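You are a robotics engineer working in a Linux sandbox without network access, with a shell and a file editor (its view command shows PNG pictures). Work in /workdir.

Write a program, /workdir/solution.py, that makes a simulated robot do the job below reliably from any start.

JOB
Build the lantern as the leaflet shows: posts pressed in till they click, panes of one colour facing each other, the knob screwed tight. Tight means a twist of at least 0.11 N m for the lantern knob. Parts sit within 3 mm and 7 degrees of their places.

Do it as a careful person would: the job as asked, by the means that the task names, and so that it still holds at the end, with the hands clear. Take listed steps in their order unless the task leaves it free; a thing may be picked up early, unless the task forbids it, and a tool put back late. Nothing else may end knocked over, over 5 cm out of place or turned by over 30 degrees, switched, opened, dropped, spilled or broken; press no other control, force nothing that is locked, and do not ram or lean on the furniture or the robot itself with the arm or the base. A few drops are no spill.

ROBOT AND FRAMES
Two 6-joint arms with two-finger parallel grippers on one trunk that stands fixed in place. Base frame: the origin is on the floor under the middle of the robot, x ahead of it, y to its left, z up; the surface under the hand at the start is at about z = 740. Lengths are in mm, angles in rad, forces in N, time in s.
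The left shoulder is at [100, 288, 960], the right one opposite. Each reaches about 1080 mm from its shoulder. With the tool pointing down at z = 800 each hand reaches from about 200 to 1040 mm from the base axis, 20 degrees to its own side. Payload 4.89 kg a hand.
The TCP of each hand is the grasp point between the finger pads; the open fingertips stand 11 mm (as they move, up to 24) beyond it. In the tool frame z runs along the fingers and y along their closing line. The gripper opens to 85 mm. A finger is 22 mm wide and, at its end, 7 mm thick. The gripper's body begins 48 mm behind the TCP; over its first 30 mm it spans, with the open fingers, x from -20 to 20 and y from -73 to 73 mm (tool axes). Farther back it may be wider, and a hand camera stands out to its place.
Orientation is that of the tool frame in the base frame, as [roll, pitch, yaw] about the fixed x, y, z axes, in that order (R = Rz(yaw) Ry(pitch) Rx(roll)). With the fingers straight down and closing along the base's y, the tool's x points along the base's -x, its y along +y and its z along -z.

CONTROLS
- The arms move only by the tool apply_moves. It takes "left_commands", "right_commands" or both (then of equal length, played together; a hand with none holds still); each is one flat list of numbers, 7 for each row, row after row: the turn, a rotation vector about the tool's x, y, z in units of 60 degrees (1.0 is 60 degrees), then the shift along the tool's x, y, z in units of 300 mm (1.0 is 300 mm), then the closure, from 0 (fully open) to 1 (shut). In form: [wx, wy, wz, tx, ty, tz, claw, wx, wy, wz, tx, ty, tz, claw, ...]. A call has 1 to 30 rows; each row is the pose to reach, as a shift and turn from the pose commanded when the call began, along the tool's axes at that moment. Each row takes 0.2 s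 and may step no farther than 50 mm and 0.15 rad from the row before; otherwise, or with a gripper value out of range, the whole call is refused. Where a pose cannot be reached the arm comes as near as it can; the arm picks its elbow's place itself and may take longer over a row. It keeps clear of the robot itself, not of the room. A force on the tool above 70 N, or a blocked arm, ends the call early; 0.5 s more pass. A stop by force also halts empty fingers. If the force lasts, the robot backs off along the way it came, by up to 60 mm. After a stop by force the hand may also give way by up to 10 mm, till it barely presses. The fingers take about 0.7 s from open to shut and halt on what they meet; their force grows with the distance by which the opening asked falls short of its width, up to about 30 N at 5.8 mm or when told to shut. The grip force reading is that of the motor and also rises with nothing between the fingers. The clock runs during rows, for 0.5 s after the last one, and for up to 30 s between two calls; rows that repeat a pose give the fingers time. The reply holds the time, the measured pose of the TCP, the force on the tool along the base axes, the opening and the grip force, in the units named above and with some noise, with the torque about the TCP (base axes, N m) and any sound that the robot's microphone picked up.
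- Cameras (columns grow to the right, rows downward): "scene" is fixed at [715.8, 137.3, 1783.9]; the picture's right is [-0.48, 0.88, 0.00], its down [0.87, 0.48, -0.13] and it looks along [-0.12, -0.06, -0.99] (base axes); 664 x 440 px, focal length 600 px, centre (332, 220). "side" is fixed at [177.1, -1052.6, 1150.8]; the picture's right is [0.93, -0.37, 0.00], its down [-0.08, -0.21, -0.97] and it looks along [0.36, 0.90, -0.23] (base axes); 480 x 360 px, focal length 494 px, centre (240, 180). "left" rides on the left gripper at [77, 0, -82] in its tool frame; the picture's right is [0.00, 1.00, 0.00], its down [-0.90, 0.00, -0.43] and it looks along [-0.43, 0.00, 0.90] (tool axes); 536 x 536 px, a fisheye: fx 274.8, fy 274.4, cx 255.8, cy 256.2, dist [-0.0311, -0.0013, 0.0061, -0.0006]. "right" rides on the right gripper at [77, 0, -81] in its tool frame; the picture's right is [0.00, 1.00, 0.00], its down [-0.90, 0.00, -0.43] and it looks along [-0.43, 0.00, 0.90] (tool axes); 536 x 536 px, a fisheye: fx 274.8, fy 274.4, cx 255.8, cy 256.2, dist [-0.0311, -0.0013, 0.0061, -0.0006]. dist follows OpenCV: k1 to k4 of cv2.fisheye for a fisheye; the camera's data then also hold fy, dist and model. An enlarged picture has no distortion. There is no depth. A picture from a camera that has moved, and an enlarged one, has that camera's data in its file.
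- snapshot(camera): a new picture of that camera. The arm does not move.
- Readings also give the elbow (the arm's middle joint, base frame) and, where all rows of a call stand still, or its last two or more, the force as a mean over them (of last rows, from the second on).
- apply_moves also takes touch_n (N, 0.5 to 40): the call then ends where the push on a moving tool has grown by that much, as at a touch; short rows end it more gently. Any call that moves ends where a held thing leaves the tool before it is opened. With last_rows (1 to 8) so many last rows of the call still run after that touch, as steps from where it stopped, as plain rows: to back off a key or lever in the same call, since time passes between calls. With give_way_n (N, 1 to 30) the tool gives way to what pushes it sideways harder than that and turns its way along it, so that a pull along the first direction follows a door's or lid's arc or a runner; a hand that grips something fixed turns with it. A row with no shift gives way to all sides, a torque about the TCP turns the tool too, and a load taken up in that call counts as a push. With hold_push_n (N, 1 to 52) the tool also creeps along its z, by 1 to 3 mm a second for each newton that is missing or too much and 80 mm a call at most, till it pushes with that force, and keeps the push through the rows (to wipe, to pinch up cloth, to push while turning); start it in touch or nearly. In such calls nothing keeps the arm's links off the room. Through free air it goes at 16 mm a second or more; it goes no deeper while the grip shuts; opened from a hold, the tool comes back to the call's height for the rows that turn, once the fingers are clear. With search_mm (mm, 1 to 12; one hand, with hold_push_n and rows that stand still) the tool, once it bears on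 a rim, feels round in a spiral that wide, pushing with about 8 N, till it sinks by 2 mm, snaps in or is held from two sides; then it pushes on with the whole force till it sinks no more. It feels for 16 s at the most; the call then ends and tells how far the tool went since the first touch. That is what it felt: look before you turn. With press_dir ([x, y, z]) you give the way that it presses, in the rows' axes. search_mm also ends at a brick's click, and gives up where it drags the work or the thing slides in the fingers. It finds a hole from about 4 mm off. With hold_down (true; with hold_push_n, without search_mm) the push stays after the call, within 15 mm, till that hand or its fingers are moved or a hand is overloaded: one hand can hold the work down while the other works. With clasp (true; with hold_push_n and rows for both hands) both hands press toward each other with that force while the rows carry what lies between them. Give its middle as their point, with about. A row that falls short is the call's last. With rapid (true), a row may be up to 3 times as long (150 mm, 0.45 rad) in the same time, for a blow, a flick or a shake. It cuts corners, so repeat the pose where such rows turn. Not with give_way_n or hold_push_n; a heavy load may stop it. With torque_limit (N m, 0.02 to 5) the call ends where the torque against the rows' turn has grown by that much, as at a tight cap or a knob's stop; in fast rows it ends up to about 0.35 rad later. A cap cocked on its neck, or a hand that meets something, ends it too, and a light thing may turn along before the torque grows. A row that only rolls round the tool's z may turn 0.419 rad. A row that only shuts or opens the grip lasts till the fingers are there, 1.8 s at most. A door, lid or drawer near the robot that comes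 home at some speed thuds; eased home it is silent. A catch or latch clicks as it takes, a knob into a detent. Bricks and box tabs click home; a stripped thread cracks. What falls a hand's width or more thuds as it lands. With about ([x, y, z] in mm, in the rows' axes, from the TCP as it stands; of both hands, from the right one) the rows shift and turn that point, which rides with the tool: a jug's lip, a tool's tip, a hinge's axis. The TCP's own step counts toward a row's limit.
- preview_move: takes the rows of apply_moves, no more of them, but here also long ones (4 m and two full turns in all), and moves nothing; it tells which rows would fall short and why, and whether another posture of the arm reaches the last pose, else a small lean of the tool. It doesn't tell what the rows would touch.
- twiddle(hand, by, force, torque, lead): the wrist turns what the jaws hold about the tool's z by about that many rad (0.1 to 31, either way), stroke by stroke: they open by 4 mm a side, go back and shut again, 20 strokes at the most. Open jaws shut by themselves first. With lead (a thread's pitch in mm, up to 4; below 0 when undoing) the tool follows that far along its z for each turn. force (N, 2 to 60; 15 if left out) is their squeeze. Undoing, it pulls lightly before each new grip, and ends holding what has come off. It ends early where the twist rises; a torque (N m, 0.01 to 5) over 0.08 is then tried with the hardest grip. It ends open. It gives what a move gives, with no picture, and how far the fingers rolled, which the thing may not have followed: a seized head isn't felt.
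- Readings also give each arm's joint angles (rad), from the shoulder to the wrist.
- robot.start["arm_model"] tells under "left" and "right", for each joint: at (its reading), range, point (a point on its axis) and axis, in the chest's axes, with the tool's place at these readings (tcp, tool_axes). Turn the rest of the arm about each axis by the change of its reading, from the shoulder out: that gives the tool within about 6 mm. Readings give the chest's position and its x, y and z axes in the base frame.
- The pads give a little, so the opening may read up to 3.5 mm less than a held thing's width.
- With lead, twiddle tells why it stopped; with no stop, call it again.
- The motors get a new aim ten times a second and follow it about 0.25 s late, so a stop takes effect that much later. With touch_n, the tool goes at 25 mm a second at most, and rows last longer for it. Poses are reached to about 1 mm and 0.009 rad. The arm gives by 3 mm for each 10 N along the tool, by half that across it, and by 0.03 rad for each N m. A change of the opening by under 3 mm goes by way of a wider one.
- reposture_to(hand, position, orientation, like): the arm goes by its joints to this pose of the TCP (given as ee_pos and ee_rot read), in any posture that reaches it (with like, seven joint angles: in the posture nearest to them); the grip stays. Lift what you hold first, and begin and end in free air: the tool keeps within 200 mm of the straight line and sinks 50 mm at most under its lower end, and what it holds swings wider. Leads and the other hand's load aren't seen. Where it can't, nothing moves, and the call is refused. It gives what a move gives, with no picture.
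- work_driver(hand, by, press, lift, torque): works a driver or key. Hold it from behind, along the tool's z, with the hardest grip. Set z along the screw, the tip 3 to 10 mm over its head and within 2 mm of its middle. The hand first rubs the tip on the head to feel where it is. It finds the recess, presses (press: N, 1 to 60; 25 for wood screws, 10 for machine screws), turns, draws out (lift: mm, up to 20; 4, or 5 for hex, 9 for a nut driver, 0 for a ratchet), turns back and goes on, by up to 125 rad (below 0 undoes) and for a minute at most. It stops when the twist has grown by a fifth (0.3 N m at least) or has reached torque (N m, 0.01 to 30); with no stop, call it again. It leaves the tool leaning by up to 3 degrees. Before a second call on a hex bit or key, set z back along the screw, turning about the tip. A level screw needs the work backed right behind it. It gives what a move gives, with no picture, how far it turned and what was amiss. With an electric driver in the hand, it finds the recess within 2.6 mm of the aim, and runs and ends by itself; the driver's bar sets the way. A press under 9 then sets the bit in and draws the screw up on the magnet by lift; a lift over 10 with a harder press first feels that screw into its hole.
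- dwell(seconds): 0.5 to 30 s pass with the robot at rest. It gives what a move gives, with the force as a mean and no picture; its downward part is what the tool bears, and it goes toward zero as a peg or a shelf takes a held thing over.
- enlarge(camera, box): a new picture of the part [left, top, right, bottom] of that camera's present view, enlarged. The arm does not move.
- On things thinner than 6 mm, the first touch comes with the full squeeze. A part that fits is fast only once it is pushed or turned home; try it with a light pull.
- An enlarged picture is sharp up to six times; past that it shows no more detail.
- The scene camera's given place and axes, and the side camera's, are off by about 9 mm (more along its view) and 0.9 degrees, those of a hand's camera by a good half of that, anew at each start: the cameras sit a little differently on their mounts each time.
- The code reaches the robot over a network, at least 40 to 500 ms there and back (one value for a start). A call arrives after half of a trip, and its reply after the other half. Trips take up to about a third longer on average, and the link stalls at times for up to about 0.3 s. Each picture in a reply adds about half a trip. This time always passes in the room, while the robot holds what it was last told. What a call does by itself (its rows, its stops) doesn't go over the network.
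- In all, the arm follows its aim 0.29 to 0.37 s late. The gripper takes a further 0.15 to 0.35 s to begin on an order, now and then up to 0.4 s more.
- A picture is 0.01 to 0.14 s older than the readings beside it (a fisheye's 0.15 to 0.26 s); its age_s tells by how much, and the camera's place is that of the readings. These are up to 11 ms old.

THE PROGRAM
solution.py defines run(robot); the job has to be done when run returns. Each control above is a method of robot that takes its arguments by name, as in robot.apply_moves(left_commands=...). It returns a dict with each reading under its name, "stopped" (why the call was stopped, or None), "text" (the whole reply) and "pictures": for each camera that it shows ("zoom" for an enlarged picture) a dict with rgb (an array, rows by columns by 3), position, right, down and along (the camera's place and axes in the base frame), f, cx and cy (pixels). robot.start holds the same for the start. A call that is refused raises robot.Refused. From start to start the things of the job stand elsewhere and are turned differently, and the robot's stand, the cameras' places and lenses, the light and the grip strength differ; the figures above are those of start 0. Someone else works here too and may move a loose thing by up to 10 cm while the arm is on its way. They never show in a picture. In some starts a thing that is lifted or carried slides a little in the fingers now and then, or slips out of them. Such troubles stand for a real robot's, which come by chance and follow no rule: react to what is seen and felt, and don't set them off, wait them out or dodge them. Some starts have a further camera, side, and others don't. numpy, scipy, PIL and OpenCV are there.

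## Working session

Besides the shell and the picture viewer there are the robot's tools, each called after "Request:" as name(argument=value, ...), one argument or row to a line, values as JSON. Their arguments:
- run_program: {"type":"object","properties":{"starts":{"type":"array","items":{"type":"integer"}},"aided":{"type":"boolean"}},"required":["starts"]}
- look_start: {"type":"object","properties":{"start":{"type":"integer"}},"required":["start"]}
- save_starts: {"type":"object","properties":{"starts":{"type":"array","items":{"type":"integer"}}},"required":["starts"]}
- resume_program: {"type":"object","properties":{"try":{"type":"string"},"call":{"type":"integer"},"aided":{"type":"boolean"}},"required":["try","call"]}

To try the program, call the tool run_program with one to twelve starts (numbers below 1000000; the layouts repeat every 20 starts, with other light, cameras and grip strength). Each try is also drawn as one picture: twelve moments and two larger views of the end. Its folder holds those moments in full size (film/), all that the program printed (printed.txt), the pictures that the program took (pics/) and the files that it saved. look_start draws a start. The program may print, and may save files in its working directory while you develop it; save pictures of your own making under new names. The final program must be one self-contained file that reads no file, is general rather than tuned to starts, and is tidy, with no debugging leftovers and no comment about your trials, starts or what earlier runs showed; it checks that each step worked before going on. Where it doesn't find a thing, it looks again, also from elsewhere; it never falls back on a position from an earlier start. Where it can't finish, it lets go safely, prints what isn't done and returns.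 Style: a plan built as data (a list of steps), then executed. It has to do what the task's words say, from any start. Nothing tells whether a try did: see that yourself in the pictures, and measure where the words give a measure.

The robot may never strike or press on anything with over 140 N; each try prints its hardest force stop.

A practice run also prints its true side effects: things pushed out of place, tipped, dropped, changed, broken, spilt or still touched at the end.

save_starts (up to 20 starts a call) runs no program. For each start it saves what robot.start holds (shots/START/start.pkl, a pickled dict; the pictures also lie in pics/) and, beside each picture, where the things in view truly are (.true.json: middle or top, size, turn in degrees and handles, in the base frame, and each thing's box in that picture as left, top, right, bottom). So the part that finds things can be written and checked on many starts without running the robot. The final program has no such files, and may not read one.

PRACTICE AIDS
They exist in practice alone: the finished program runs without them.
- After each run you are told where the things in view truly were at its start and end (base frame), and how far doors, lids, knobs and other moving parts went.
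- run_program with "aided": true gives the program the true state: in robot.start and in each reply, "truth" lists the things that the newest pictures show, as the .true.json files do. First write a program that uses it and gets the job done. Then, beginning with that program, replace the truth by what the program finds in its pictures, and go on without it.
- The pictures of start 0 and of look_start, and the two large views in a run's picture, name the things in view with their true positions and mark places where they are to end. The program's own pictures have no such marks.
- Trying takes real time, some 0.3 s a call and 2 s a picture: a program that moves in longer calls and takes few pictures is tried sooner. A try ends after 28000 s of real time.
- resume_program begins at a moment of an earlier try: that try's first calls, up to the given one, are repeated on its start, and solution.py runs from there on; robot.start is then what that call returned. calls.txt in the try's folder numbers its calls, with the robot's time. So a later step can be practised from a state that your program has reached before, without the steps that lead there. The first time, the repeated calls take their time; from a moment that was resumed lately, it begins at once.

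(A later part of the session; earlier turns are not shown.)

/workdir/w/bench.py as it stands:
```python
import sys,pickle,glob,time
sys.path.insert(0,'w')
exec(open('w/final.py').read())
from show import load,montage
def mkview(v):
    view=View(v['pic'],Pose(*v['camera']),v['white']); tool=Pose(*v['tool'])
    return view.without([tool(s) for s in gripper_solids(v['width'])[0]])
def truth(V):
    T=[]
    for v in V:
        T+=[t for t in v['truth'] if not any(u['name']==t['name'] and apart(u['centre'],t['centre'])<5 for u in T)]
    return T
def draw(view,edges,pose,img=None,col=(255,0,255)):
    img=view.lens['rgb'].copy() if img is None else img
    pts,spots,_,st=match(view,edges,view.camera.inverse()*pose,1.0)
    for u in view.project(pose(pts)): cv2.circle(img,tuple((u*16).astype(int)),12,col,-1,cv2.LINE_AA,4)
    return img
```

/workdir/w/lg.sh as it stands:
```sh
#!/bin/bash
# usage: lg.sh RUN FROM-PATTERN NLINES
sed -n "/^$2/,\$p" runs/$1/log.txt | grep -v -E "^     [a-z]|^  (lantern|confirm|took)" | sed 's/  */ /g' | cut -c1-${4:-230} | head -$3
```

Request:
run_program(
  starts=[0,1,2,4,5,7],
  aided=true,
)

```text
start 0: the program ran to its end; ended at 720 s after 466 calls; force stops 0; side effects: none; picture: runs/026_start0/film.png
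truly, at the start (base frame, mm): lantern base middle [663.0, 15.0, 755.0], turned -5.0 degrees; candle dish middle [485.0, 212.0, 748.0], turned -102.0 degrees; beeswax candle middle [478.0, 70.0, 769.0], turned -143.0 degrees; orange pane middle [602.0, 303.0, 794.0], turned -77.0 degrees; orange pane middle [691.0, 324.0, 794.0], turned -77.0 degrees; green pane middle [646.0, 314.0, 794.0], turned -77.0 degrees; green pane middle [736.0, 335.0, 794.0], turned -77.0 degrees; lantern frame middle [648.0, -160.0, 746.0], turned -25.0 degrees; lantern hood middle [482.0, -75.0, 769.0], turned 62.0 degrees; lantern post middle [612.0, 152.0, 806.0], turned -82.0 degrees; lantern post middle [658.0, 158.0, 806.0], turned -82.0 degrees; lantern post middle [703.0, 165.0, 806.0], turned -82.0 degrees; lantern post middle [749.0, 171.0, 806.0], turned -82.0 degrees; lantern knob middle [731.0, -291.0, 754.0], turned 136.0 degrees; pane holder middle [669.0, 319.0, 752.0], turned 13.0 degrees; post holder middle [680.0, 162.0, 748.0], turned 8.0 degrees
truly, at the end (base frame, mm): lantern base middle [664.0, 15.0, 755.0], turned -5.0 degrees; candle dish middle [485.0, 212.0, 748.0], turned -102.0 degrees; beeswax candle middle [478.0, 70.0, 769.0], turned -143.0 degrees; orange pane middle [712.0, 10.0, 815.0], turned -95.0 degrees; orange pane middle [715.0, 328.0, 805.0], turned -77.0 degrees; green pane middle [646.0, 313.0, 794.0], turned -77.0 degrees; green pane middle [738.0, 335.0, 794.0], turned -77.0 degrees; lantern frame middle [648.0, -160.0, 746.0], turned -25.0 degrees; lantern hood middle [482.0, -75.0, 769.0], turned 62.0 degrees; lantern post middle [708.0, -37.0, 816.0], turned -95.0 degrees; lantern post middle [716.0, 59.0, 816.0], turned -95.0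 degrees; lantern post middle [612.0, -28.0, 816.0], turned -95.0 degrees; lantern post middle [621.0, 67.0, 816.0], turned -94.0 degrees; lantern knob middle [731.0, -291.0, 754.0], turned 136.0 degrees; carousel vane middle [538.0, -373.0, 763.0], turned 90.0 degrees; carousel vane middle [586.0, -373.0, 763.0], turned 90.0 degrees
slide in the first orange pane: the orange pane slipped out of the fingers
slide in the second orange pane, facing it: the orange pane slipped out of the fingers
slide in the second orange pane, facing it: the orange pane is not in sight
slide in the second orange pane, facing it: the orange pane is not in sight
FAILED slide in the second orange pane, facing it

start 1: the program ran to its end; ended at 1647 s after 781 calls; force stops 0; side effects: none; picture: runs/026_start1/film.png
truly, at the start (base frame, mm): lantern base middle [598.0, 111.0, 755.0], turned 77.0 degrees; candle dish middle [741.0, 114.0, 748.0], turned 38.0 degrees; beeswax candle middle [466.0, 155.0, 769.0], turned -125.0 degrees; orange pane middle [545.0, 396.0, 794.0], turned -104.0 degrees; orange pane middle [634.0, 374.0, 794.0], turned -104.0 degrees; green pane middle [589.0, 385.0, 794.0], turned -104.0 degrees; green pane middle [679.0, 363.0, 794.0], turned -104.0 degrees; lantern frame middle [751.0, -125.0, 746.0], turned 69.0 degrees; lantern hood middle [496.0, -81.0, 769.0], turned -120.0 degrees; lantern post middle [508.0, 257.0, 806.0], turned -99.0 degrees; lantern post middle [554.0, 250.0, 806.0], turned -99.0 degrees; lantern post middle [599.0, 242.0, 806.0], turned -99.0 degrees; lantern post middle [645.0, 235.0, 806.0], turned -99.0 degrees; lantern knob middle [486.0, -216.0, 754.0], turned -50.0 degrees; pane holder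 middle [612.0, 380.0, 752.0], turned -14.0 degrees; post holder middle [577.0, 246.0, 748.0], turned -9.0 degrees
truly, at the end (base frame, mm): lantern base middle [598.0, 111.0, 755.0], turned 77.0 degrees; candle dish middle [741.0, 114.0, 748.0], turned 38.0 degrees; beeswax candle middle [466.0, 155.0, 769.0], turned -125.0 degrees; orange pane middle [646.0, 101.0, 815.0], turned -103.0 degrees; orange pane middle [640.0, 374.0, 812.0], turned -104.0 degrees; green pane middle [559.0, 394.0, 794.0], turned -104.0 degrees; green pane middle [650.0, 371.0, 794.0], turned -104.0 degrees; lantern frame middle [751.0, -125.0, 746.0], turned 69.0 degrees; lantern hood middle [496.0, -81.0, 769.0], turned -120.0 degrees; lantern post middle [635.0, 53.0, 816.0], turned -103.0 degrees; lantern post middle [656.0, 147.0, 816.0], turned -103.0 degrees; lantern post middle [541.0, 74.0, 816.0], turned -103.0 degrees; lantern post middle [562.0, 168.0, 816.0], turned -102.0 degrees; lantern knob middle [486.0, -216.0, 754.0], turned -50.0 degrees; carousel vane middle [538.0, -323.0, 763.0], turned 90.0 degrees; carousel vane middle [586.0, -323.0, 763.0], turned 90.0 degrees
slide in the first orange pane: the orange pane slipped out of the fingers
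standing up the orange pane: the fingers did not close on the orange pane
standing up the orange pane: the fingers did not close on the orange pane
standing up the orange pane: the fingers did not close on the orange pane
standing up the orange pane: the fingers did not close on the orange pane
standing up the orange pane: the fingers did not close on the orange pane
standing up the orange pane: the fingers did not close on the orange pane
slide in the second orange pane, facing it: the orange pane is not in sight
standing up the orange pane: the fingers did not close on the orange pane
standing up the orange pane: the fingers did not close on the orange pane
slide in the second orange pane, facing it: the orange pane is not in sight
slide in the second orange pane, facing it: the orange pane is not in sight
FAILED slide in the second orange pane, facing it

start 2: the program ran to its end; ended at 1065 s after 686 calls; force stops 0; side effects: none; picture: runs/026_start2/film.png
truly, at the start (base frame, mm): lantern base middle [668.0, 35.0, 755.0], turned -81.0 degrees; candle dish middle [804.0, 66.0, 748.0], turned 45.0 degrees; beeswax candle middle [515.0, 170.0, 769.0], turned 65.0 degrees; orange pane middle [610.0, 309.0, 794.0], turned -74.0 degrees; orange pane middle [699.0, 335.0, 794.0], turned -74.0 degrees; green pane middle [654.0, 322.0, 794.0], turned -74.0 degrees; green pane middle [743.0, 348.0, 794.0], turned -74.0 degrees; lantern frame middle [752.0, -195.0, 746.0], turned -116.0 degrees; lantern hood middle [537.0, -122.0, 769.0], turned 86.0 degrees; lantern post middle [664.0, 163.0, 806.0], turned -96.0 degrees; lantern post middle [710.0, 159.0, 806.0], turned -96.0 degrees; lantern post middle [756.0, 154.0, 806.0], turned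 -96.0 degrees; lantern post middle [801.0, 149.0, 806.0], turned -96.0 degrees; lantern knob middle [557.0, 33.0, 754.0], turned -3.0 degrees; pane holder middle [677.0, 329.0, 752.0], turned 16.0 degrees; carousel vane middle [634.0, -373.0, 763.0], turned 90.0 degrees
truly, at the end (base frame, mm): lantern base middle [669.0, 34.0, 755.0], turned -81.0 degrees; candle dish middle [804.0, 66.0, 748.0], turned 45.0 degrees; beeswax candle middle [515.0, 170.0, 769.0], turned 65.0 degrees; orange pane middle [716.0, 41.0, 815.0], turned -81.0 degrees; orange pane middle [622.0, 26.0, 815.0], turned -81.0 degrees; green pane middle [697.0, 334.0, 766.0], turned -75.0 degrees; green pane middle [676.0, -14.0, 815.0], turned 8.0 degrees; lantern frame middle [752.0, -195.0, 746.0], turned -116.0 degrees; lantern hood middle [537.0, -122.0, 769.0], turned 86.0 degrees; lantern post middle [723.0, -7.0, 816.0], turned -82.0 degrees; lantern post middle [709.0, 88.0, 816.0], turned -81.0 degrees; lantern post middle [629.0, -21.0, 816.0], turned -82.0 degrees; lantern post middle [614.0, 74.0, 816.0], turned -81.0 degrees; lantern knob middle [557.0, 33.0, 754.0], turned -3.0 degrees; carousel vane middle [538.0, -373.0, 763.0], turned 90.0 degrees; carousel vane middle [586.0, -373.0, 763.0], turned 90.0 degrees
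slide in the first orange pane: the orange pane slipped out of the fingers
slide in the second orange pane, facing it: the orange pane slipped out of the fingers
slide in the first green pane: the green pane slipped out of the fingers
slide in the second green pane, facing it: the green pane is not in sight
slide in the second green pane, facing it: the green pane is not in sight
slide in the second green pane, facing it: the green pane is not in sight
FAILED slide in the second green pane, facing it

start 4: the program ran to its end; ended at 1117 s after 646 calls; force stops 0; side effects: none; picture: runs/026_start4/film.png
truly, at the start (base frame, mm): lantern base middle [690.0, -14.0, 755.0], turned 24.0 degrees; candle dish middle [462.0, 166.0, 748.0], turned -145.0 degrees; beeswax candle middle [445.0, -170.0, 769.0], turned 143.0 degrees; orange pane middle [566.0, 220.0, 794.0], turned -53.0 degrees; orange pane middle [640.0, 276.0, 794.0], turned -53.0 degrees; green pane middle [603.0, 248.0, 794.0], turned -53.0 degrees; green pane middle [677.0, 303.0, 794.0], turned -53.0 degrees; lantern frame middle [719.0, -234.0, 746.0], turned 85.0 degrees; lantern hood middle [561.0, -196.0, 769.0], turned 53.0 degrees; lantern post middle [549.0, 125.0, 806.0], turned -90.0 degrees; lantern post middle [595.0, 125.0, 806.0], turned -90.0 degrees; lantern post middle [641.0, 125.0, 806.0], turned -90.0 degrees; lantern post middle [687.0, 125.0, 806.0], turned -90.0 degrees; lantern knob middle [466.0, 50.0, 754.0], turned -153.0 degrees; pane holder middle [621.0, 262.0, 752.0], turned 37.0 degrees; carousel vane middle [584.0, -423.0, 763.0], turned 90.0 degrees
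truly, at the end (base frame, mm): lantern base middle [690.0, -14.0, 755.0], turned 25.0 degrees; candle dish middle [462.0, 166.0, 748.0], turned -145.0 degrees; beeswax candle middle [445.0, -170.0, 769.0], turned 143.0 degrees; orange pane middle [609.0, 91.0, 755.0], turned 28.0 degrees; orange pane middle [734.0, 7.0, 815.0], turned -66.0 degrees; green pane middle [607.0, 242.0, 794.0], turned -51.0 degrees; green pane middle [678.0, 300.0, 794.0], turned -51.0 degrees; lantern frame middle [719.0, -234.0, 746.0], turned 85.0 degrees; lantern hood middle [561.0, -196.0, 769.0], turned 53.0 degrees; lantern post middle [754.0, -37.0, 816.0], turned -65.0 degrees; lantern post middle [714.0, 50.0, 816.0], turned -65.0 degrees; lantern post middle [667.0, -77.0, 816.0], turned -65.0 degrees; lantern post middle [627.0, 10.0, 816.0], turned -155.0 degrees; lantern knob middle [466.0, 50.0, 754.0], turned -153.0 degrees; carousel vane middle [488.0, -423.0, 763.0], turned 90.0 degrees; carousel vane middle [536.0, -423.0, 763.0], turned 90.0 degrees
slide in the first orange pane: the orange pane slipped out of the fingers
slide in the second orange pane, facing it: the orange pane is not in sight
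slide in the second orange pane, facing it: the orange pane is not in sight
slide in the second orange pane, facing it: the orange pane is not in sight
FAILED slide in the second orange pane, facing it

start 5: the program ran to its end; ended at 758 s after 508 calls; force stops 0; side effects: none; picture: runs/026_start5/film.png
truly, at the start (base frame, mm): lantern base middle [627.0, 36.0, 755.0], turned 56.0 degrees; candle dish middle [385.0, 124.0, 748.0], turned -89.0 degrees; beeswax candle middle [407.0, -282.0, 769.0], turned -101.0 degrees; orange pane middle [383.0, 317.0, 794.0], turned -90.0 degrees; orange pane middle [475.0, 318.0, 794.0], turned -90.0 degrees; green pane middle [429.0, 318.0, 794.0], turned -90.0 degrees; green pane middle [521.0, 318.0, 794.0], turned -90.0 degrees; lantern frame middle [632.0, -232.0, 746.0], turned 87.0 degrees; lantern hood middle [476.0, -128.0, 769.0], turned -121.0 degrees; lantern post middle [551.0, 201.0, 806.0], turned -97.0 degrees; lantern post middle [597.0, 195.0, 806.0], turned -97.0 degrees; lantern post middle [643.0, 190.0, 806.0], turned -97.0 degrees; lantern post middle [688.0, 184.0, 806.0], turned -97.0 degrees; lantern knob middle [575.0, -99.0, 754.0], turned -33.0 degrees; pane holder middle [452.0, 318.0, 752.0], turned 0.0 degrees; lantern leaflet middle [876.0, -28.0, 873.0], turned -90.0 degrees
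truly, at the end (base frame, mm): lantern base middle [627.0, 36.0, 755.0], turned 56.0 degrees; candle dish middle [385.0, 124.0, 748.0], turned -89.0 degrees; beeswax candle middle [407.0, -282.0, 769.0], turned -101.0 degrees; orange pane middle [315.0, 316.0, 741.0], turned -89.0 degrees; orange pane middle [667.0, 8.0, 815.0], turned 56.0 degrees; green pane middle [432.0, 318.0, 794.0], turned -89.0 degrees; green pane middle [526.0, 319.0, 794.0], turned -89.0 degrees; lantern frame middle [632.0, -232.0, 746.0], turned 87.0 degrees; lantern hood middle [476.0, -128.0, 769.0], turned -121.0 degrees; lantern post middle [640.0, -31.0, 816.0], turned -125.0 degrees; lantern post middle [694.0, 48.0, 816.0], turned -124.0 degrees; lantern post middle [561.0, 23.0, 816.0], turned -125.0 degrees; lantern post middle [615.0, 102.0, 816.0], turned -124.0 degrees; lantern knob middle [575.0, -99.0, 754.0], turned -33.0 degrees; carousel vane middle [486.0, -373.0, 763.0], turned 90.0 degrees; carousel vane middle [438.0, -373.0, 763.0], turned 90.0 degrees
slide in the first orange pane: the orange pane slipped out of the fingers
slide in the second orange pane, facing it: the orange pane slipped out of the fingers
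slide in the second orange pane, facing it: the orange pane is not in sight
slide in the second orange pane, facing it: the orange pane is not in sight
FAILED slide in the second orange pane, facing it

start 7: the program ran to its end; ended at 1371 s after 896 calls; force stops 0; side effects: none; picture: runs/026_start7/film.png
truly, at the start (base frame, mm): lantern base middle [339.0, 250.0, 755.0], turned 96.0 degrees; candle dish middle [530.0, -56.0, 748.0], turned 59.0 degrees; beeswax candle middle [374.0, -62.0, 769.0], turned -47.0 degrees; orange pane middle [476.0, 218.0, 794.0], turned -80.0 degrees; orange pane middle [566.0, 235.0, 794.0], turned -80.0 degrees; green pane middle [521.0, 227.0, 794.0], turned -80.0 degrees; green pane middle [611.0, 243.0, 794.0], turned -80.0 degrees; lantern frame middle [617.0, -223.0, 746.0], turned 166.0 degrees; lantern hood middle [367.0, -174.0, 769.0], turned -61.0 degrees; lantern post middle [505.0, 70.0, 806.0], turned -74.0 degrees; lantern post middle [549.0, 83.0, 806.0], turned -74.0 degrees; lantern post middle [593.0, 96.0, 806.0], turned -74.0 degrees; lantern post middle [637.0, 109.0, 806.0], turned -74.0 degrees; lantern knob middle [477.0, -248.0, 754.0], turned 29.0 degrees; post holder middle [571.0, 90.0, 748.0], turned 16.0 degrees; lantern leaflet middle [831.0, -8.0, 873.0], turned -89.0 degrees
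truly, at the end (base frame, mm): lantern base middle [337.0, 247.0, 755.0], turned 95.0 degrees; candle dish middle [530.0, -56.0, 748.0], turned 59.0 degrees; beeswax candle middle [374.0, -62.0, 769.0], turned -47.0 degrees; orange pane middle [290.0, 242.0, 815.0], turned 95.0 degrees; orange pane middle [385.0, 252.0, 815.0], turned -84.0 degrees; green pane middle [500.0, 249.0, 766.0], turned -80.0 degrees; green pane middle [342.0, 200.0, 815.0], turned 5.0 degrees; lantern frame middle [617.0, -223.0, 746.0], turned 166.0 degrees; lantern hood middle [367.0, -174.0, 769.0], turned -61.0 degrees; lantern post middle [390.0, 204.0, 816.0], turned -85.0 degrees; lantern post middle [381.0, 299.0, 816.0], turned -85.0 degrees; lantern post middle [294.0, 195.0, 816.0], turned -85.0 degrees; lantern post middle [285.0, 291.0, 816.0], turned -85.0 degrees; lantern knob middle [477.0, -248.0, 754.0], turned 29.0 degrees; carousel vane middle [484.0, -423.0, 763.0], turned 90.0 degrees; carousel vane middle [436.0, -423.0, 763.0], turned 90.0 degrees
slide in the first orange pane: the orange pane slipped out of the fingers
slide in the second orange pane, facing it: the orange pane slipped out of the fingers
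slide in the first green pane: the green pane slipped out of the fingers
standing up the green pane: the left hand fell short of its path
standing up the green pane: the left hand fell short of its path
standing up the green pane: the left hand fell short of its path
standing up the green pane: the left hand fell short of its path
standing up the green pane: the left hand fell short of its path
slide in the second green pane, facing it: the green pane is not in sight
slide in the second green pane, facing it: the green pane is not in sight
slide in the second green pane, facing it: the green pane is not in sight
FAILED slide in the second green pane, facing it
```

```bash
cd /workdir && grep -c leant runs/026*/log.txt; for s in 0 1 2; do echo "== $s"; grep -E "^slide|carry|!!|search|dragged|rack q|leant|lowered False|rescue over" runs/026_start$s/log.txt | sed 's/  */ /g' | cut -c1-200; done
```

```text
runs/026_start0/log.txt:0
runs/026_start1/log.txt:0
runs/026_start2/log.txt:0
runs/026_start4/log.txt:0
runs/026_start5/log.txt:0
runs/026_start7/log.txt:0
== 0
slide in the first orange pane (#112 t=201.4)
!! slide in the first orange pane: the orange pane slipped out of the fingers
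 search r70 v46 | q0.78 [626. 306. 804.] t31 true([-0. 1. 1.] t31) | q0.28 [635. 343. 770.] t89 true([ -9. -36. 35.] t31) | q0.24 [651. 269. 752.] t89 true([-25. 38. 53.] t31)
 rack q0.39 [668.6 318.3 740.0 y13.3] true(+0.4 +0.7 +0.0 y-0.3 t0)
 carry #148 cost 5.7 open 12 tip 0.00 at [42. 0. 35.] tool [636.0 255.5 799.6 y-76.3] lean 0.93 -> [601.5 302.5 745.0 y-76.7] tilt 0.00 tool [613.3 252.5 789.1 y-76.7]
 rescue over # 163
slide in the second orange pane, facing it (#184 t=320.0)
!! slide in the second orange pane, facing it: the orange pane slipped out of the fingers
 search r70 v65 | q0.70 [716. 327. 805.] t31 true([-1. 1. 0.] t31) | q0.34 [725. 357. 770.] t90 true([-10. -29. 35.] t31) | q0.25 [739. 301. 770.] t89 true([-24. 27. 35.] t31)
 rack q0.44 [668.5 318.4 740.0 y13.4] true(+0.5 +0.6 +0.0 y-0.4 t0)
 rescue over # 220
!! slide in the second orange pane, facing it: the orange pane is not in sight
 search r70 v115 | q0.78 [716. 327. 804.] t31 true([-1. 1. 1.] t31) | q0.34 [726. 355. 769.] t90 true([-11. -27. 36.] t31) | q0.28 [759. 341. 794.] t58 true([-44. -13. 11.] t31)
 rack q0.41 [668.2 318.3 740.0 y13.4] true(+0.8 +0.7 +0.0 y-0.4 t0)
 rescue over # 347
!! slide in the second orange pane, facing it: the orange pane is not in sight
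 search r70 v159 | q0.76 [715. 327. 804.] t31 true([-0. 1. 1.] t31) | q0.34 [726. 355. 770.] t90 true([-11. -27. 35.] t31) | q0.31 [757. 341. 792.] t61 true([-42. -13. 13.] t31)
 rack q0.45 [668.3 318.2 740.0 y13.4] true(+0.7 +0.8 +0.0 y-0.4 t0)
 rescue over # 464
!! FAILED slide in the second orange pane, facing it
== 1
slide in the first orange pane (#116 t=252.0)
!! slide in the first orange pane: the orange pane slipped out of the fingers
 search r70 v46 | q0.78 [661. 368. 807.] t29 true([-0. -0. 2.] t29) | q0.24 [670. 335. 797.] t3 true([-9. 33. 12.] t29) | q0.20 [687. 397. 768.] t82 true([-26. -29. 41.] t29)
 rack q0.40 [611.1 379.9 740.0 y-13.5] true(+0.9 +0.1 +0.0 y-0.5 t0)
 carry #151 cost 10.7 open 12 tip 0.00 at [ 0. 0. 88.] tool [685.8 362.5 853.0 y75.9] lean 0.50 -> [633.5 374.6 745.0 y76.5] tilt 0.00 tool [633.5 374.6 846.0 y76.5]
!! standing up the orange pane: the fingers did not close on the orange pane
 search r70 v52 | q0.71 [656. 370. 808.] t28 true([-0. 0. 1.] t28) | q0.24 [671. 335. 810.] t18 true([-15. 35. -1.] t28) | q0.21 [684. 378. 771.] t95 true([-28. -8. 38.] t28)
 rack q0.42 [604.7 381.9 740.0 y-13.7] true(+0.3 +0.1 +0.0 y-0.3 t0)
 carry #172 cost 8.3 open 12 tip 0.00 at [ 0. 0. 88.] tool [679.6 364.2 853.9 y76.1] lean 0.48 -> [627.0 376.4 745.0 y76.3] tilt 0.00 tool [627.0 376.4 846.0 y76.3]
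!! standing up the orange pane: the fingers did not close on the orange pane
 search r70 v58 | q0.78 [653. 371. 808.] t26 true([-0. 0. 2.] t26) | q0.25 [669. 335. 811.] t17 true([-16. 36. -1.] t26) | q0.18 [678. 388. 758.] t91 true([-25. -17. 52.] t26)
 rack q0.43 [600.5 383.1 740.0 y-14.0] true(+0.5 -0.1 +0.0 y-0.0 t0)
 carry #192 cost 7.5 open 12 tip 0.00 at [ 0. 0. 88.] tool [675.5 365.2 854.7 y75.7] lean 0.46 -> [622.8 377.5 745.0 y76.0] tilt 0.00 tool [622.8 377.5 846.0 y76.0]
!! standing up the orange pane: the fingers did not close on the orange pane
 search r70 v64 | q0.69 [651. 371. 809.] t24 true([-0. -0. 1.] t25) | q0.24 [667. 334. 811.] t17 true([-16. 37. -1.] t25) | q0.18 [685. 393. 770.] t87 true([-34. -22. 40.] t25)
 rack q0.38 [597.3 384.0 740.0 y-14.1] true(+0.7 -0.0 +0.0 y+0.1 t0)
 carry #212 cost 8.5 open 12 tip 0.00 at [ 0. 0. 88.] tool [672.0 366.2 856.6 y75.9] lean 0.43 -> [619.6 378.4 745.0 y75.9] tilt 0.00 tool [619.6 378.4 846.0 y75.9]
!! standing up the orange pane: the fingers did not close on the orange pane
 search r70 v70 | q0.75 [649. 372. 809.] t23 true([0. 0. 2.] t23) | q0.31 [676. 364. 768.] t91 true([-27. 8. 43.] t23) | q0.25 [666. 335. 811.] t17 true([-17. 37. -0.] t23)
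 rack q0.43 [593.3 384.9 740.0 y-14.0] true(+0.7 +0.1 +0.0 y-0.0 t0)
 carry #232 cost 6.0 open 12 tip 0.00 at [ 0. 0. 88.] tool [668.5 367.1 857.3 y75.8] lean 0.40 -> [615.6 379.4 745.0 y-104.0] tilt 0.00 tool [615.6 379.4 846.0 y76.0]
!! standing up the orange pane: the fingers did not close on the orange pane
 search r70 v76 | q0.74 [646. 372. 810.] t21 true([-0. -0. 1.] t22) | q0.26 [673. 364. 753.] t73 true([-27. 8. 58.] t22) | q0.23 [664. 335. 812.] t16 true([-18. 37. -1.] t22)
 rack q0.43 [589.8 385.8 740.0 y-14.0] true(+0.2 +0.2 +0.0 y+0.0 t0)
 carry #252 cost 5.9 open 12 tip 0.00 at [ 0. 0. 88.] tool [664.8 368.0 858.2 y75.9] lean 0.37 -> [612.2 380.2 745.0 y76.0] tilt 0.00 tool [612.2 380.2 846.0 y76.0]
!! standing up the orange pane: the fingers did not close on the orange pane
 rescue over # 259
slide in the second orange pane, facing it (#287 t=653.3)
!! slide in the second orange pane, facing it: the orange pane is not in sight
 search r70 v132
 search r170 v135 | q0.81 [645. 373. 810.] t19 true([-0. 0. 1.] t20) | q0.43 [684. 362. 805.] t33 true([-39. 11. 6.] t20) | q0.31 [678. 400. 764.] t88 true([-33. -27. 47.] t20)
 search r70 v138 | q0.76 [645. 373. 810.] t20 true([ 0. -0. 1.] t20) | q0.25 [664. 349. 775.] t90 true([-19. 24. 36.] t20) | q0.19 [671. 388. 806.] t26 true([-26. -15. 5.] t20)
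 rack q0.48 [587.5 386.5 740.0 y-14.1] true(+0.5 -0.5 +0.0 y+0.1 t0)
 carry #430 cost 5.5 open 12 tip 0.00 at [ 0. 0. 88.] tool [662.4 368.6 858.9 y75.6] lean 0.35 -> [520.6 403.3 745.0 y-104.1] tilt 0.00 tool [520.6 403.3 846.0 y75.9]
!! standing up the orange pane: the fingers did not close on the orange pane
 search r70 v144 | q0.76 [643. 374. 810.] t19 true([ 0. -1. 2.] t19) | q0.31 [672. 363. 765.] t87 true([-29. 10. 47.] t19) | q0.23 [662. 335. 812.] t16 true([-19. 38. 0.] t19)
 rack q0.49 [584.5 387.3 740.0 y-14.3] true(+0.5 -0.3 +0.0 y+0.3 t0)
 carry #451 cost 5.5 open 12 tip 0.00 at [ 0. 0. 88.] tool [659.3 369.3 859.6 y75.6] lean 0.33 -> [517.6 404.3 745.0 y75.7] tilt 0.00 tool [517.6 404.3 846.0 y75.7]
!! standing up the orange pane: the fingers did not close on the orange pane
 search r70 v150 | q0.76 [640. 374. 811.] t18 true([ 0. -0. 1.] t18) | q0.30 [670. 364. 763.] t85 true([-30. 10. 49.] t18) | q0.21 [659. 335. 812.] t15 true([-19. 39. 0.] t18)
 search r170 v153 | q0.86 [640. 374. 810.] t18 true([ 0. -0. 2.] t18) | q0.24 [660. 352. 752.] t90 true([-20. 22. 60.] t18) | q0.20 [667. 381. 789.] t18 true([-27. -7. 23.] t18)
 search r70 v156 | q0.72 [639. 375. 811.] t18 true([ 1. -1. 1.] t18) | q0.33 [670. 363. 769.] t91 true([-30. 11. 43.] t18) | q0.25 [657. 337. 815.] t16 true([-17. 37. -3.] t18)
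 search r170 v159 | q0.18 [580. 132. 759.] t88 true([ 66. -31. 56.] t0) | q0.15 [573. 100. 759.] t93 true([73. 1. 56.] t0)
 search r70 v162
 rescue over # 491
!! slide in the second orange pane, facing it: the orange pane is not in sight
 search r70 v203
 search r170 v206 | q0.81 [640. 374. 810.] t17 true([0. 0. 2.] t18) | q0.52 [613. 382. 815.] t15 true([27. -8. -3.] t18) | q0.45 [676. 364. 806.] t31 true([-36. 10. 6.] t18)
 search r70 v209 | q0.73 [640. 375. 811.] t18 true([ 0. -1. 1.] t18) | q0.24 [668. 366. 749.] t68 true([-28. 8. 63.] t18) | q0.18 [673. 401. 757.] t90 true([-33. -27. 55.] t18)
 search r170 v212 | q0.18 [619. 89. 803.] t19 true([27. 12. 12.] t0) | q0.16 [580. 132. 759.] t87 true([ 66. -31. 56.] t0)
 search r70 v215
 rescue over # 638
!! slide in the second orange pane, facing it: the orange pane is not in sight
 search r70 v256
 search r170 v259 | q0.79 [640. 374. 810.] t17 true([0. 0. 2.] t18) | q0.42 [669. 363. 764.] t84 true([-29. 11. 48.] t18) | q0.31 [683. 391. 801.] t18 true([-43. -17. 11.] t18)
 search r70 v262 | q0.75 [640. 374. 811.] t18 true([ 0. -0. 1.] t18) | q0.33 [671. 365. 765.] t88 true([-31. 9. 47.] t18) | q0.22 [659. 336. 813.] t15 true([-19. 38. -1.] t18)
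 search r170 v265 | q0.17 [580. 132. 759.] t86 true([ 66. -31. 56.] t0)
 search r70 v268
 rescue over # 779
!! FAILED slide in the second orange pane, facing it
== 2
slide in the first orange pane (#114 t=201.0)
!! slide in the first orange pane: the orange pane slipped out of the fingers
 search r70 v46 | q0.76 [615. 274. 814.] t1 true([-1. 0. 0.] t0) | q0.18 [644. 308. 815.] t13 true([-30. -34. -1.] t0) | q0.17 [657. 235. 742.] t88 true([-43. 39. 72.] t0)
 rack q0.37 [676.5 328.7 740.0 y16.2] true(-0.5 +0.3 +0.0 y-0.2 t0)
 carry #149 cost 3.0 open 12 tip 0.00 at [ 0. 0. 80.] tool [614.6 274.3 857.6 y-73.8] lean 0.01 -> [610.3 309.5 745.0 y106.2] tilt 0.00 tool [610.3 309.5 838.0 y-73.8]
 rescue over # 166
slide in the second orange pane, facing it (#187 t=327.0)
!! slide in the second orange pane, facing it: the orange pane slipped out of the fingers
 search r70 v65 | q0.74 [672. 305. 809.] t25 true([-0. -0. 1.] t25) | q0.25 [647. 317. 761.] t92 true([ 25. -12. 49.] t25) | q0.21 [659. 277. 756.] t89 true([13. 28. 54.] t25)
 rack q0.48 [674.4 328.2 740.0 y15.5] true(-0.4 -0.2 +0.0 y+0.5 t0)
 carry #224 cost 4.1 open 12 tip 0.00 at [42. 0. 55.] tool [678.6 255.1 823.9 y-74.8] lean 0.77 -> [696.5 334.4 745.0 y-74.5] tilt 0.00 tool [709.8 286.3 810.3 y-74.5]
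 rescue over # 239
slide in the first green pane (#263 t=453.5)
!! slide in the first green pane: the green pane slipped out of the fingers
 search r70 v84 | q0.64 [694. 333. 778.] t106 true([-1. 0. 1.] t74) | q0.31 [654. 323. 771.] t81 true([39. 10. 8.] t74)
 rack q0.36 [671.6 327.5 740.0 y15.4] true(+0.4 -0.5 +0.0 y+0.6 t0)
 rescue over # 299
slide in the second green pane, facing it (#326 t=551.5)
!! slide in the second green pane, facing it: the green pane is not in sight
 search r70 v136 | q0.64 [697. 334. 765.] t90 true([0. 0. 1.] t90) | q0.28 [727. 339. 801.] t15 true([-30. -5. -35.] t90) | q0.27 [670. 323. 806.] t15 true([ 27. 11. -40.] t90)
 rack q0.46 [673.9 327.8 740.0 y15.3] true(+0.1 +0.2 +0.0 y-0.3 t0)
 rescue over # 440
!! slide in the second green pane, facing it: the green pane is not in sight
 search r70 v180 | q0.67 [697. 334. 765.] t89 true([0. 0. 1.] t90) | q0.29 [741. 346. 765.] t89 true([-44. -12. 1.] t90) | q0.27 [670. 323. 805.] t15 true([ 27. 11. -39.] t90)
 rack q0.47 [673.9 327.7 740.0 y15.4] true(+0.1 +0.3 +0.0 y-0.4 t0)
 rescue over # 562
!! slide in the second green pane, facing it: the green pane is not in sight
 search r70 v224 | q0.66 [697. 334. 765.] t90 true([0. 0. 1.] t90) | q0.29 [741. 346. 765.] t90 true([-44. -12. 1.] t90) | q0.28 [670. 323. 805.] t9 true([ 27. 11. -39.] t90)
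 rack q0.46 [673.9 327.8 740.0 y15.3] true(+0.1 +0.2 +0.0 y-0.3 t0)
 rescue over # 684
!! FAILED slide in the second green pane, facing it
```

```bash
cd /workdir && for s in 4 5 7; do echo "== $s"; grep -E "^slide|carry|!!|search|dragged|rack q|leant|lowered False|rescue over" runs/026_start$s/log.txt | sed 's/  */ /g' | sed 's/\(| q[^|]*\)|.*/\1/' | cut -c1-200; done; w/lg.sh 026_start1 "slide in the first orange" 30
```

```text
== 4
slide in the first orange pane (#119 t=212.4)
!! slide in the first orange pane: the orange pane slipped out of the fingers
 search r70 v46 | q0.71 [527. 184. 762.] t84 true([-1. 1. 1.] t96) 
 rack q0.46 [622.7 262.5 740.0 y36.9] true(-0.7 +0.5 +0.0 y+0.1 t0)
 carry #152 cost 6.0 open 32 tip 0.62 at [33. 0. 62.] tool [509.9 229.0 778.7 y25.4] lean 0.97 -> [561.3 229.5 770.3 y126.9] tilt 0.62 tool [560.4 230.6 847.5 y-53.1]
 lowered False [-0.5 0.5 31.3] true(+19.7 -26.5 +4.7 y+0.1 t139)
 lowered False [-0.7 -0.4 31.7] true(+20.0 -28.1 +5.3 y+0.1 t139)
 lowered False [ 1. 0.2 31.1] true(+20.5 -25.9 +6.2 y+0.1 t138)
 search r70 v52 | q0.24 [584. 140. 808.] t11 true([ 25. -49. -53.] t79)
 search r170 v55 | q0.81 [610. 91. 754.] t79 true([-1. -0. 1.] t79) 
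 search r70 v58 | q0.80 [610. 91. 754.] t79 true([-1. -0. 1.] t79) 
 rack q0.45 [625.0 256.8 740.0 y39.4] true(-0.0 +0.2 +0.0 y-0.4 t0)
 rescue over # 221
slide in the second orange pane, facing it (#247 t=478.9)
!! slide in the second orange pane, facing it: the orange pane is not in sight
 search r70 v114
 search r170 v117 | q0.76 [610. 90. 753.] t79 true([-1. 1. 2.] t79) 
 search r70 v120 | q0.78 [610. 91. 754.] t79 true([-1. -0. 1.] t79) 
 rack q0.57 [625.1 256.8 740.0 y39.4] true(-0.1 +0.2 +0.0 y-0.4 t0)
 rescue over # 383
!! slide in the second orange pane, facing it: the orange pane is not in sight
 search r70 v164
 search r170 v167 | q0.75 [610. 91. 753.] t79 true([-1. 0. 2.] t79) 
 search r70 v170 | q0.80 [610. 91. 754.] t79 true([-1. -0. 1.] t79) 
 rack q0.57 [625.1 256.8 740.0 y39.4] true(-0.1 +0.2 +0.0 y-0.4 t0)
 rescue over # 516
!! slide in the second orange pane, facing it: the orange pane is not in sight
 search r70 v214
 search r170 v217 | q0.78 [610. 90. 753.] t79 true([-1. 1. 2.] t79) 
 search r70 v220 | q0.81 [610. 91. 754.] t79 true([-1. -0. 1.] t79) 
 rack q0.53 [625.1 257.0 740.0 y39.4] true(-0.1 +0.0 +0.0 y-0.4 t0)
 rescue over # 644
!! FAILED slide in the second orange pane, facing it
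== 5
slide in the first orange pane (#120 t=203.0)
!! slide in the first orange pane: the orange pane slipped out of the fingers
 search r70 v46 | q0.70 [482. 318. 814.] t0 true([-0. 0. -0.] t0) 
 rack q0.45 [451.6 317.5 740.0 y0.5] true(+0.4 +0.5 +0.0 y-0.5 t0)
 carry #156 cost 3.1 open 12 tip 0.00 at [ 0. 0. 80.] tool [482.4 317.5 858.3 y-89.0] lean 0.00 -> [474.6 317.7 745.0 y90.5] tilt 0.00 tool [474.6 317.7 838.0 y-89.5]
 rescue over # 175
slide in the second orange pane, facing it (#197 t=333.5)
!! slide in the second orange pane, facing it: the orange pane slipped out of the fingers
 search r70 v65 | q0.67 [316. 315. 741.] t91 true([-1. 1. -0.] t90)
 rack q0.51 [455.2 317.7 740.0 y0.7] true(-0.2 +0.3 +0.0 y+0.3 t0)
 rescue over # 234
!! slide in the second orange pane, facing it: the orange pane is not in sight
 search r70 v115 | q0.70 [316. 315. 741.] t91 true([-1. 1. -0.] t90)
 rack q0.53 [455.4 317.6 740.0 y0.7] true(-0.4 +0.4 +0.0 y+0.3 t0)
 rescue over # 376
!! slide in the second orange pane, facing it: the orange pane is not in sight
 search r70 v159 | q0.72 [316. 315. 741.] t91 true([-1. 1. -0.] t90)
 rack q0.50 [455.3 317.7 740.0 y0.8] true(-0.3 +0.3 +0.0 y+0.2 t0)
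 rescue over # 506
!! FAILED slide in the second orange pane, facing it
== 7
slide in the first orange pane (#124 t=205.6)
!! slide in the first orange pane: the orange pane slipped out of the fingers
 search r70 v46 | q0.75 [590. 239. 804.] t31 true([-0. -0. 1.] t31) 
 rack q0.33 [542.9 230.9 740.0 y10.3] true(+0.1 +0.1 +0.0 y-0.3 t0)
 carry #161 cost 6.0 open 12 tip 0.00 at [42. 0. 35.] tool [597.2 188.1 799.8 y-79.5] lean 0.93 -> [565.5 235.0 745.0 y-79.7] tilt 0.00 tool [574.7 184.5 789.1 y-79.7]
 rescue over # 179
slide in the second orange pane, facing it (#202 t=332.3)
!! slide in the second orange pane, facing it: the orange pane slipped out of the fingers
 search r70 v65 | q0.53 [426. 212. 782.] t31 true([ 0. -0. 0.] t32) 
 rack q0.48 [542.2 230.7 740.0 y10.3] true(+0.8 +0.3 +0.0 y-0.3 t0)
 carry #239 cost 3.9 open 12 tip 0.00 at [42. 0. 55.] tool [426.0 161.8 795.4 y-80.6] lean 0.83 -> [474.3 218.4 745.0 y100.3] tilt 0.00 tool [465.4 267.5 810.3 y100.3]
 rescue over # 259
slide in the first green pane (#282 t=468.9)
!! slide in the first green pane: the green pane slipped out of the fingers
 search r70 v84 | q0.62 [506. 228. 765.] t89 true([-1. -0. 1.] t90) 
 rack q0.42 [539.2 229.6 740.0 y10.1] true(+0.8 +0.4 +0.0 y-0.1 t0)
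 dragged [-6. 31. 2.]
 search r70 v90 | q0.68 [503. 249. 765.] t90 true([0. 0. 1.] t90) 
 rack q0.41 [539.3 229.5 740.0 y10.2] true(+0.7 +0.5 +0.0 y-0.2 t0)
 carry #338 cost 11.3 open 32 tip 0.36 at [42. -0. 32.] tool [501.0 300.8 780.7 y-125.9] lean 0.95 -> [515.3 233.3 760.3 y100.2] tilt 0.36 tool [509.3 266.3 816.8 y-79.8]
!! standing up the green pane: the left hand fell short of its path
 search r70 v96 | q0.65 [503. 249. 765.] t89 true([-0. 0. 1.] t90) 
 rack q0.41 [539.3 229.8 740.0 y10.2] true(+0.7 +0.2 +0.0 y-0.2 t0)
 carry #357 cost 11.2 open 32 tip 0.36 at [42. -0. 32.] tool [501.1 300.7 781.0 y-125.8] lean 0.95 -> [515.3 233.6 760.3 y100.2] tilt 0.36 tool [509.3 266.7 816.8 y-79.8]
!! standing up the green pane: the left hand fell short of its path
 search r70 v102 | q0.67 [503. 249. 765.] t90 true([ 0. -0. 1.] t90) 
 rack q0.41 [539.4 229.6 740.0 y10.3] true(+0.6 +0.4 +0.0 y-0.3 t0)
 carry #374 cost 11.3 open 32 tip 0.36 at [42. -0. 32.] tool [500.9 301.1 780.5 y-125.5] lean 0.96 -> [515.4 233.4 760.3 y100.3] tilt 0.36 tool [509.4 266.4 816.8 y-79.7]
!! standing up the green pane: the left hand fell short of its path
 search r70 v108 | q0.67 [503. 249. 764.] t90 true([0. 0. 2.] t90) 
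 rack q0.42 [539.3 229.6 740.0 y10.2] true(+0.7 +0.4 +0.0 y-0.2 t0)
 carry #392 cost 11.3 open 32 tip 0.36 at [42. -0. 32.] tool [500.9 301.0 780.1 y-125.6] lean 0.96 -> [515.3 233.4 760.3 y100.2] tilt 0.36 tool [509.3 266.4 816.8 y-79.8]
!! standing up the green pane: the left hand fell short of its path
 search r70 v114 | q0.66 [503. 249. 765.] t90 true([ 0. -0. 1.] t90) 
 rack q0.38 [539.3 229.5 740.0 y10.3] true(+0.7 +0.5 +0.0 y-0.3 t0)
 carry #411 cost 11.3 open 32 tip 0.36 at [42. -0. 32.] tool [500.9 301.1 780.4 y-125.3] lean 0.96 -> [515.3 233.3 760.3 y100.3] tilt 0.36 tool [509.2 266.3 816.8 y-79.7]
!! standing up the green pane: the left hand fell short of its path
 rescue over # 414
 lowered False [ -0.9 2.3 113. ] true(-1.0 +2.8 +111.0 y-0.8 t3)
slide in the second green pane, facing it (#454 t=776.1)
!! slide in the second green pane, facing it: the green pane is not in sight
 search r70 v167 | q0.30 [536. 270. 799.] t20 true([-36. -21. -33.] t90) 
 search r170 v170 | q0.60 [499. 248. 767.] t85 true([ 1. 1. -1.] t90) 
 search r70 v173 | q0.67 [500. 249. 765.] t90 true([-0. -0. 1.] t90) 
 rack q0.52 [536.4 229.7 740.0 y9.5] true(+0.6 +0.3 +0.0 y-0.5 t0)
 rescue over # 606
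!! slide in the second green pane, facing it: the green pane is not in sight
 search r70 v217 | q0.26 [528. 255. 765.] t90 true([-28. -6. 1.] t90) 
 search r170 v220 | q0.63 [498. 250. 764.] t88 true([ 2. -1. 2.] t90) 
 search r70 v223 | q0.66 [500. 249. 765.] t90 true([-0. -0. 1.] t90) 
 rack q0.48 [536.4 229.9 740.0 y9.4] true(+0.6 +0.1 +0.0 y-0.4 t0)
 rescue over # 751
!! slide in the second green pane, facing it: the green pane is not in sight
 search r70 v267 | q0.27 [551. 259. 764.] t88 true([-51. -10. 2.] t90)
 search r170 v270 | q0.59 [499. 250. 764.] t93 true([ 1. -1. 2.] t90) 
 search r70 v273 | q0.66 [500. 249. 765.] t90 true([-0. -0. 1.] t90) 
 rack q0.49 [536.5 229.9 740.0 y9.4] true(+0.5 +0.1 +0.0 y-0.4 t0)
 rescue over # 894
!! FAILED slide in the second green pane, facing it
slide in the first orange pane (#116 t=252.0)
 look left v40 q0.79 [633.6 374.7 745.0 y76.4] true(+0.4 -0.7 +0.0 y-0.4 t0)
 #128 279.0 apply_moves [633.8, 347.8, 993.6] F [0.3, 0.0, -0.1] w 10.8 ['heard: thud']
!! slide in the first orange pane: the orange pane slipped out of the fingers
 look left v43 q0.14 MISS [633.8 374.6 745.0 y76.4]
 search r70 v46 | q0.78 [661. 368. 807.] t29 true([-0. -0. 2.] t29) | q0.24 [670. 335. 797.] t3 true([-9. 33. 12.] t29) | q0.20 [687. 397. 768.] t82 true([-26. -29. 41.] t29)
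 rack q0.40 [611.1 379.9 740.0 y-13.5] true(+0.9 +0.1 +0.0 y-0.5 t0)
 carry #151 cost 10.7 open 12 tip 0.00 at [ 0. 0. 88.] tool [685.8 362.5 853.0 y75.9] lean 0.50 -> [633.5 374.6 745.0 y76.5] tilt 0.00 tool [633.5 374.6 846.0 y76.5]
!! standing up the orange pane: the fingers did not close on the orange pane
 search r70 v52 | q0.71 [656. 370. 808.] t28 true([-0. 0. 1.] t28) | q0.24 [671. 335. 810.] t18 true([-15. 35. -1.] t28) | q0.21 [684. 378. 771.] t95 true([-28. -8. 38.] t28)
 rack q0.42 [604.7 381.9 740.0 y-13.7] true(+0.3 +0.1 +0.0 y-0.3 t0)
 carry #172 cost 8.3 open 12 tip 0.00 at [ 0. 0. 88.] tool [679.6 364.2 853.9 y76.1] lean 0.48 -> [627.0 376.4 745.0 y76.3] tilt 0.00 tool [627.0 376.4 846.0 y76.3]
!! standing up the orange pane: the fingers did not close on the orange pane
 search r70 v58 | q0.78 [653. 371. 808.] t26 true([-0. 0. 2.] t26) | q0.25 [669. 335. 811.] t17 true([-16. 36. -1.] t26) | q0.18 [678. 388. 758.] t91 true([-25. -17. 52.] t26)
 rack q0.43 [600.5 383.1 740.0 y-14.0] true(+0.5 -0.1 +0.0 y-0.0 t0)
 carry #192 cost 7.5 open 12 tip 0.00 at [ 0. 0. 88.] tool [675.5 365.2 854.7 y75.7] lean 0.46 -> [622.8 377.5 745.0 y76.0] tilt 0.00 tool [622.8 377.5 846.0 y76.0]
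!! standing up the orange pane: the fingers did not close on the orange pane
 search r70 v64 | q0.69 [651. 371. 809.] t24 true([-0. -0. 1.] t25) | q0.24 [667. 334. 811.] t17 true([-16. 37. -1.] t25) | q0.18 [685. 393. 770.] t87 true([-34. -22. 40.] t25)
 rack q0.38 [597.3 384.0 740.0 y-14.1] true(+0.7 -0.0 +0.0 y+0.1 t0)
 carry #212 cost 8.5 open 12 tip 0.00 at [ 0. 0. 88.] tool [672.0 366.2 856.6 y75.9] lean 0.43 -> [619.6 378.4 745.0 y75.9] tilt 0.00 tool [619.6 378.4 846.0 y75.9]
!! standing up the orange pane: the fingers did not close on the orange pane
 search r70 v70 | q0.75 [649. 372. 809.] t23 true([0. 0. 2.] t23) | q0.31 [676. 364. 768.] t91 true([-27. 8. 43.] t23) | q0.25 [666. 335. 811.] t17 true([-17. 37. -0.] t23)
 rack q0.43 [593.3 384.9 740.0 y-14.0] true(+0.7 +0.1 +0.0 y-0.0 t0)
 carry #232 cost 6.0 open 12 tip 0.00 at [ 0. 0. 88.] tool [668.5 367.1 857.3 y75.8] lean 0.40 -> [615.6 379.4 745.0 y-104.0] tilt 0.00 tool [615.6 379.4 846.0 y76.0]
!! standing up the orange pane: the fingers did not close on the orange pane
 search r70 v76 | q0.74 [646. 372. 810.] t21 true([-0. -0. 1.] t22) | q0.26 [673. 364. 753.] t73 true([-27. 8. 58.] t22) | q0.23 [664. 335. 812.] t16 true([-18. 37. -1.] t22)
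 rack q0.43 [589.8 385.8 740.0 y-14.0] true(+0.2 +0.2 +0.0 y+0.0 t0)
 carry #252 cost 5.9 open 12 tip 0.00 at [ 0. 0. 88.] tool [664.8 368.0 858.2 y75.9] lean 0.37 -> [612.2 380.2 745.0 y76.0] tilt 0.00 tool [612.2 380.2 846.0 y76.0]
!! standing up the orange pane: the fingers did not close on the orange pane
 rescue over # 259
```

```bash
cd /workdir && cat w/t11.py; cat w/show.py
```

```text
exec(open('w/bench.py').read())
import json,os,multiprocessing as mp
class R:
    Refused=Exception
def world(s):
    r=R(); r.start=pickle.load(open(f'shots/{s}/start.pkl','rb')); B=Builder(r); T=[]
    for f in glob.glob(f'shots/{s}/pics/*.true.json'):
        d=json.load(open(f)); d=d if isinstance(d,list) else d.get('things',d)
        T+=[t for t in d if not any(u['name']==t['name'] and apart(u['centre'],t['centre'])<5 for u in T)]
    g=lambda n:[t for t in T if t['name'].endswith(n)]
    P=lambda t,z=TABLE:Pose([*t['centre'][:2],z],spin(np.radians(t['yaw'])))
    B.base=P(g('base')[0])
    for part,n in((PANE_RACK,'pane'),(POST_RACK,'post')):
        c=np.array(sorted(t['centre'] for t in g(n))); assert len(c)==4
        B.racks[part]=Pose([*c.mean(0)[:2],TABLE],spin(np.arctan2(*(c[-1]-c[0])[1::-1])))
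    for part in (FRAME,HOOD,KNOB): B.sightings[part]=[P(g(part.name)[0])]
    return B
def show(w): return '  none    ' if w[0]==np.inf else f"{w[0]:4.1f}/{w[1].tip:.2f}{'s' if w[1].opening==32 and w[1].entering is not w[1].closing else ' '} "
def panes(s):
    B=world(s); B.hand=B.hands[0]; rack=B.racks[PANE_RACK]
    B.built=[(POST,place(x,y,16)) for x in(-48,48) for y in(-48,48)]
    slot=lambda k:rack*Pose([SLOTS[k],0,5],spin(QUARTER))
    out=f'{s:2d} y{np.degrees(rack.yaw):4.0f} '
    def lean(k,a,z=22.5): return rack*Pose([SLOTS[k],0,z],turn([0,a,0])@spin(QUARTER))
    def ramp(sg): return rack*Pose([sg*167,0,1.5],turn([0,-sg*1.25,0])@spin(QUARTER))
    for k,others,pose in ((0,(1,2,3),lean(0,.54)),(2,(1,3),lean(2,.54)),(2,(1,3),lean(2,-.54)),(1,(3,),lean(1,1.06)),(3,(1,),lean(3,-1.06)),(0,(1,2,3),ramp(-1)),(3,(1,),ramp(1)),(1,(3,),lean(1,-1.57,26.5)),(3,(),lean(3,-1.57,26.5)),(2,(1,3),slot(2).nudged(np.array([8,0,0,0,-.24,0]),ORANGE.solid[0]))):
        B.sightings[ORANGE]=[slot(j) for j in others]
        B.homes[ORANGE]=slot(k); r=Rescue(B,ORANGE); w=r.best_way(pose,r.at_home)
        out+=show(w) if w[0]<np.inf else f'  drag{len(r.halfway_poses(pose))}   '
    print(out,r.wall,flush=True)
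def posts(s):
    B=world(s); rack=B.racks[POST_RACK]; rng=np.random.default_rng(s)
    B.sightings[ORANGE]=[B.racks[PANE_RACK]*Pose([x,0,5],spin(QUARTER)) for x in SLOTS]
    out=f'{s:2d} '
    for part in [POST]*7+[KNOB]*3:
        k=rng.integers(4); slot=lambda k:rack*Pose([SLOTS[k],0,7])
        home=slot(k) if part is POST else B.sightings[KNOB][0]
        B.sightings[POST]=[slot(j) for j in range(k+1,4)]
        while 1:
            pose=Pose([*(home.p[:2]+rng.normal(0,60,2)),TABLE+part.width/2],spin(rng.uniform(0,6.28))@turn([0,1.57 if part is POST or rng.random()<.4 else 3.14,0]))*Pose(-part.middle)
            from scipy.spatial import cKDTree
            if cKDTree(B.obstacles(home)).query(filling(part,pose))[0].min()>4: break
        B.hand=min(B.hands,key=lambda h:h.stretch(Pose(pose.p+130*UP,pointing_down(0))))
        B.homes[part]=home; r=Rescue(B,part); w=r.best_way(pose,r.at_home)
        if w[0]==np.inf:
            P=r.halfway_poses(pose); w=r.best_way(pose,lambda p:P[:4]); out+=f'h{len(P)}'
        else: out+='  '
        out+=show(w)
    print(out,r.wall,flush=True)
def work(js):
    for j in js:
        try: globals()[sys.argv[1]](j)
        except (AssertionError,IndexError): pass
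ps=[mp.Process(target=work,args=(range(i,20,2),)) for i in range(2)]
[p.start() for p in ps];[p.join() for p in ps]
import sys,pickle,cv2,numpy as np
def montage(ims,n,size=380,out='w/a.png'):
    o=[]
    for t,im in ims:
        im=cv2.resize(np.ascontiguousarray(im[...,::-1]),(size,size),interpolation=cv2.INTER_AREA); cv2.putText(im,t,(4,14),0,.5,(0,0,255),1); o.append(im)
    while len(o)%n: o.append(o[0]*0)
    cv2.imwrite(out,np.vstack([np.hstack(o[k:k+n]) for k in range(0,len(o),n)]))
def load(run):
    D=pickle.load(open(f'runs/{run}/views.pkl','rb'))
    for v in D['views']: v['pic']['rgb']=cv2.imdecode(v['pic']['rgb'],1)
    return D
if __name__=='__main__':
    V=load(sys.argv[1])['views']
    if len(sys.argv)<3: print([(i,v['tag']) for i,v in enumerate(V)])
    else: montage([(f"{i} {V[int(i)]['tag']}",V[int(i)]['pic']['rgb']) for i in sys.argv[4:]],int(sys.argv[2]),int(sys.argv[3]))
```

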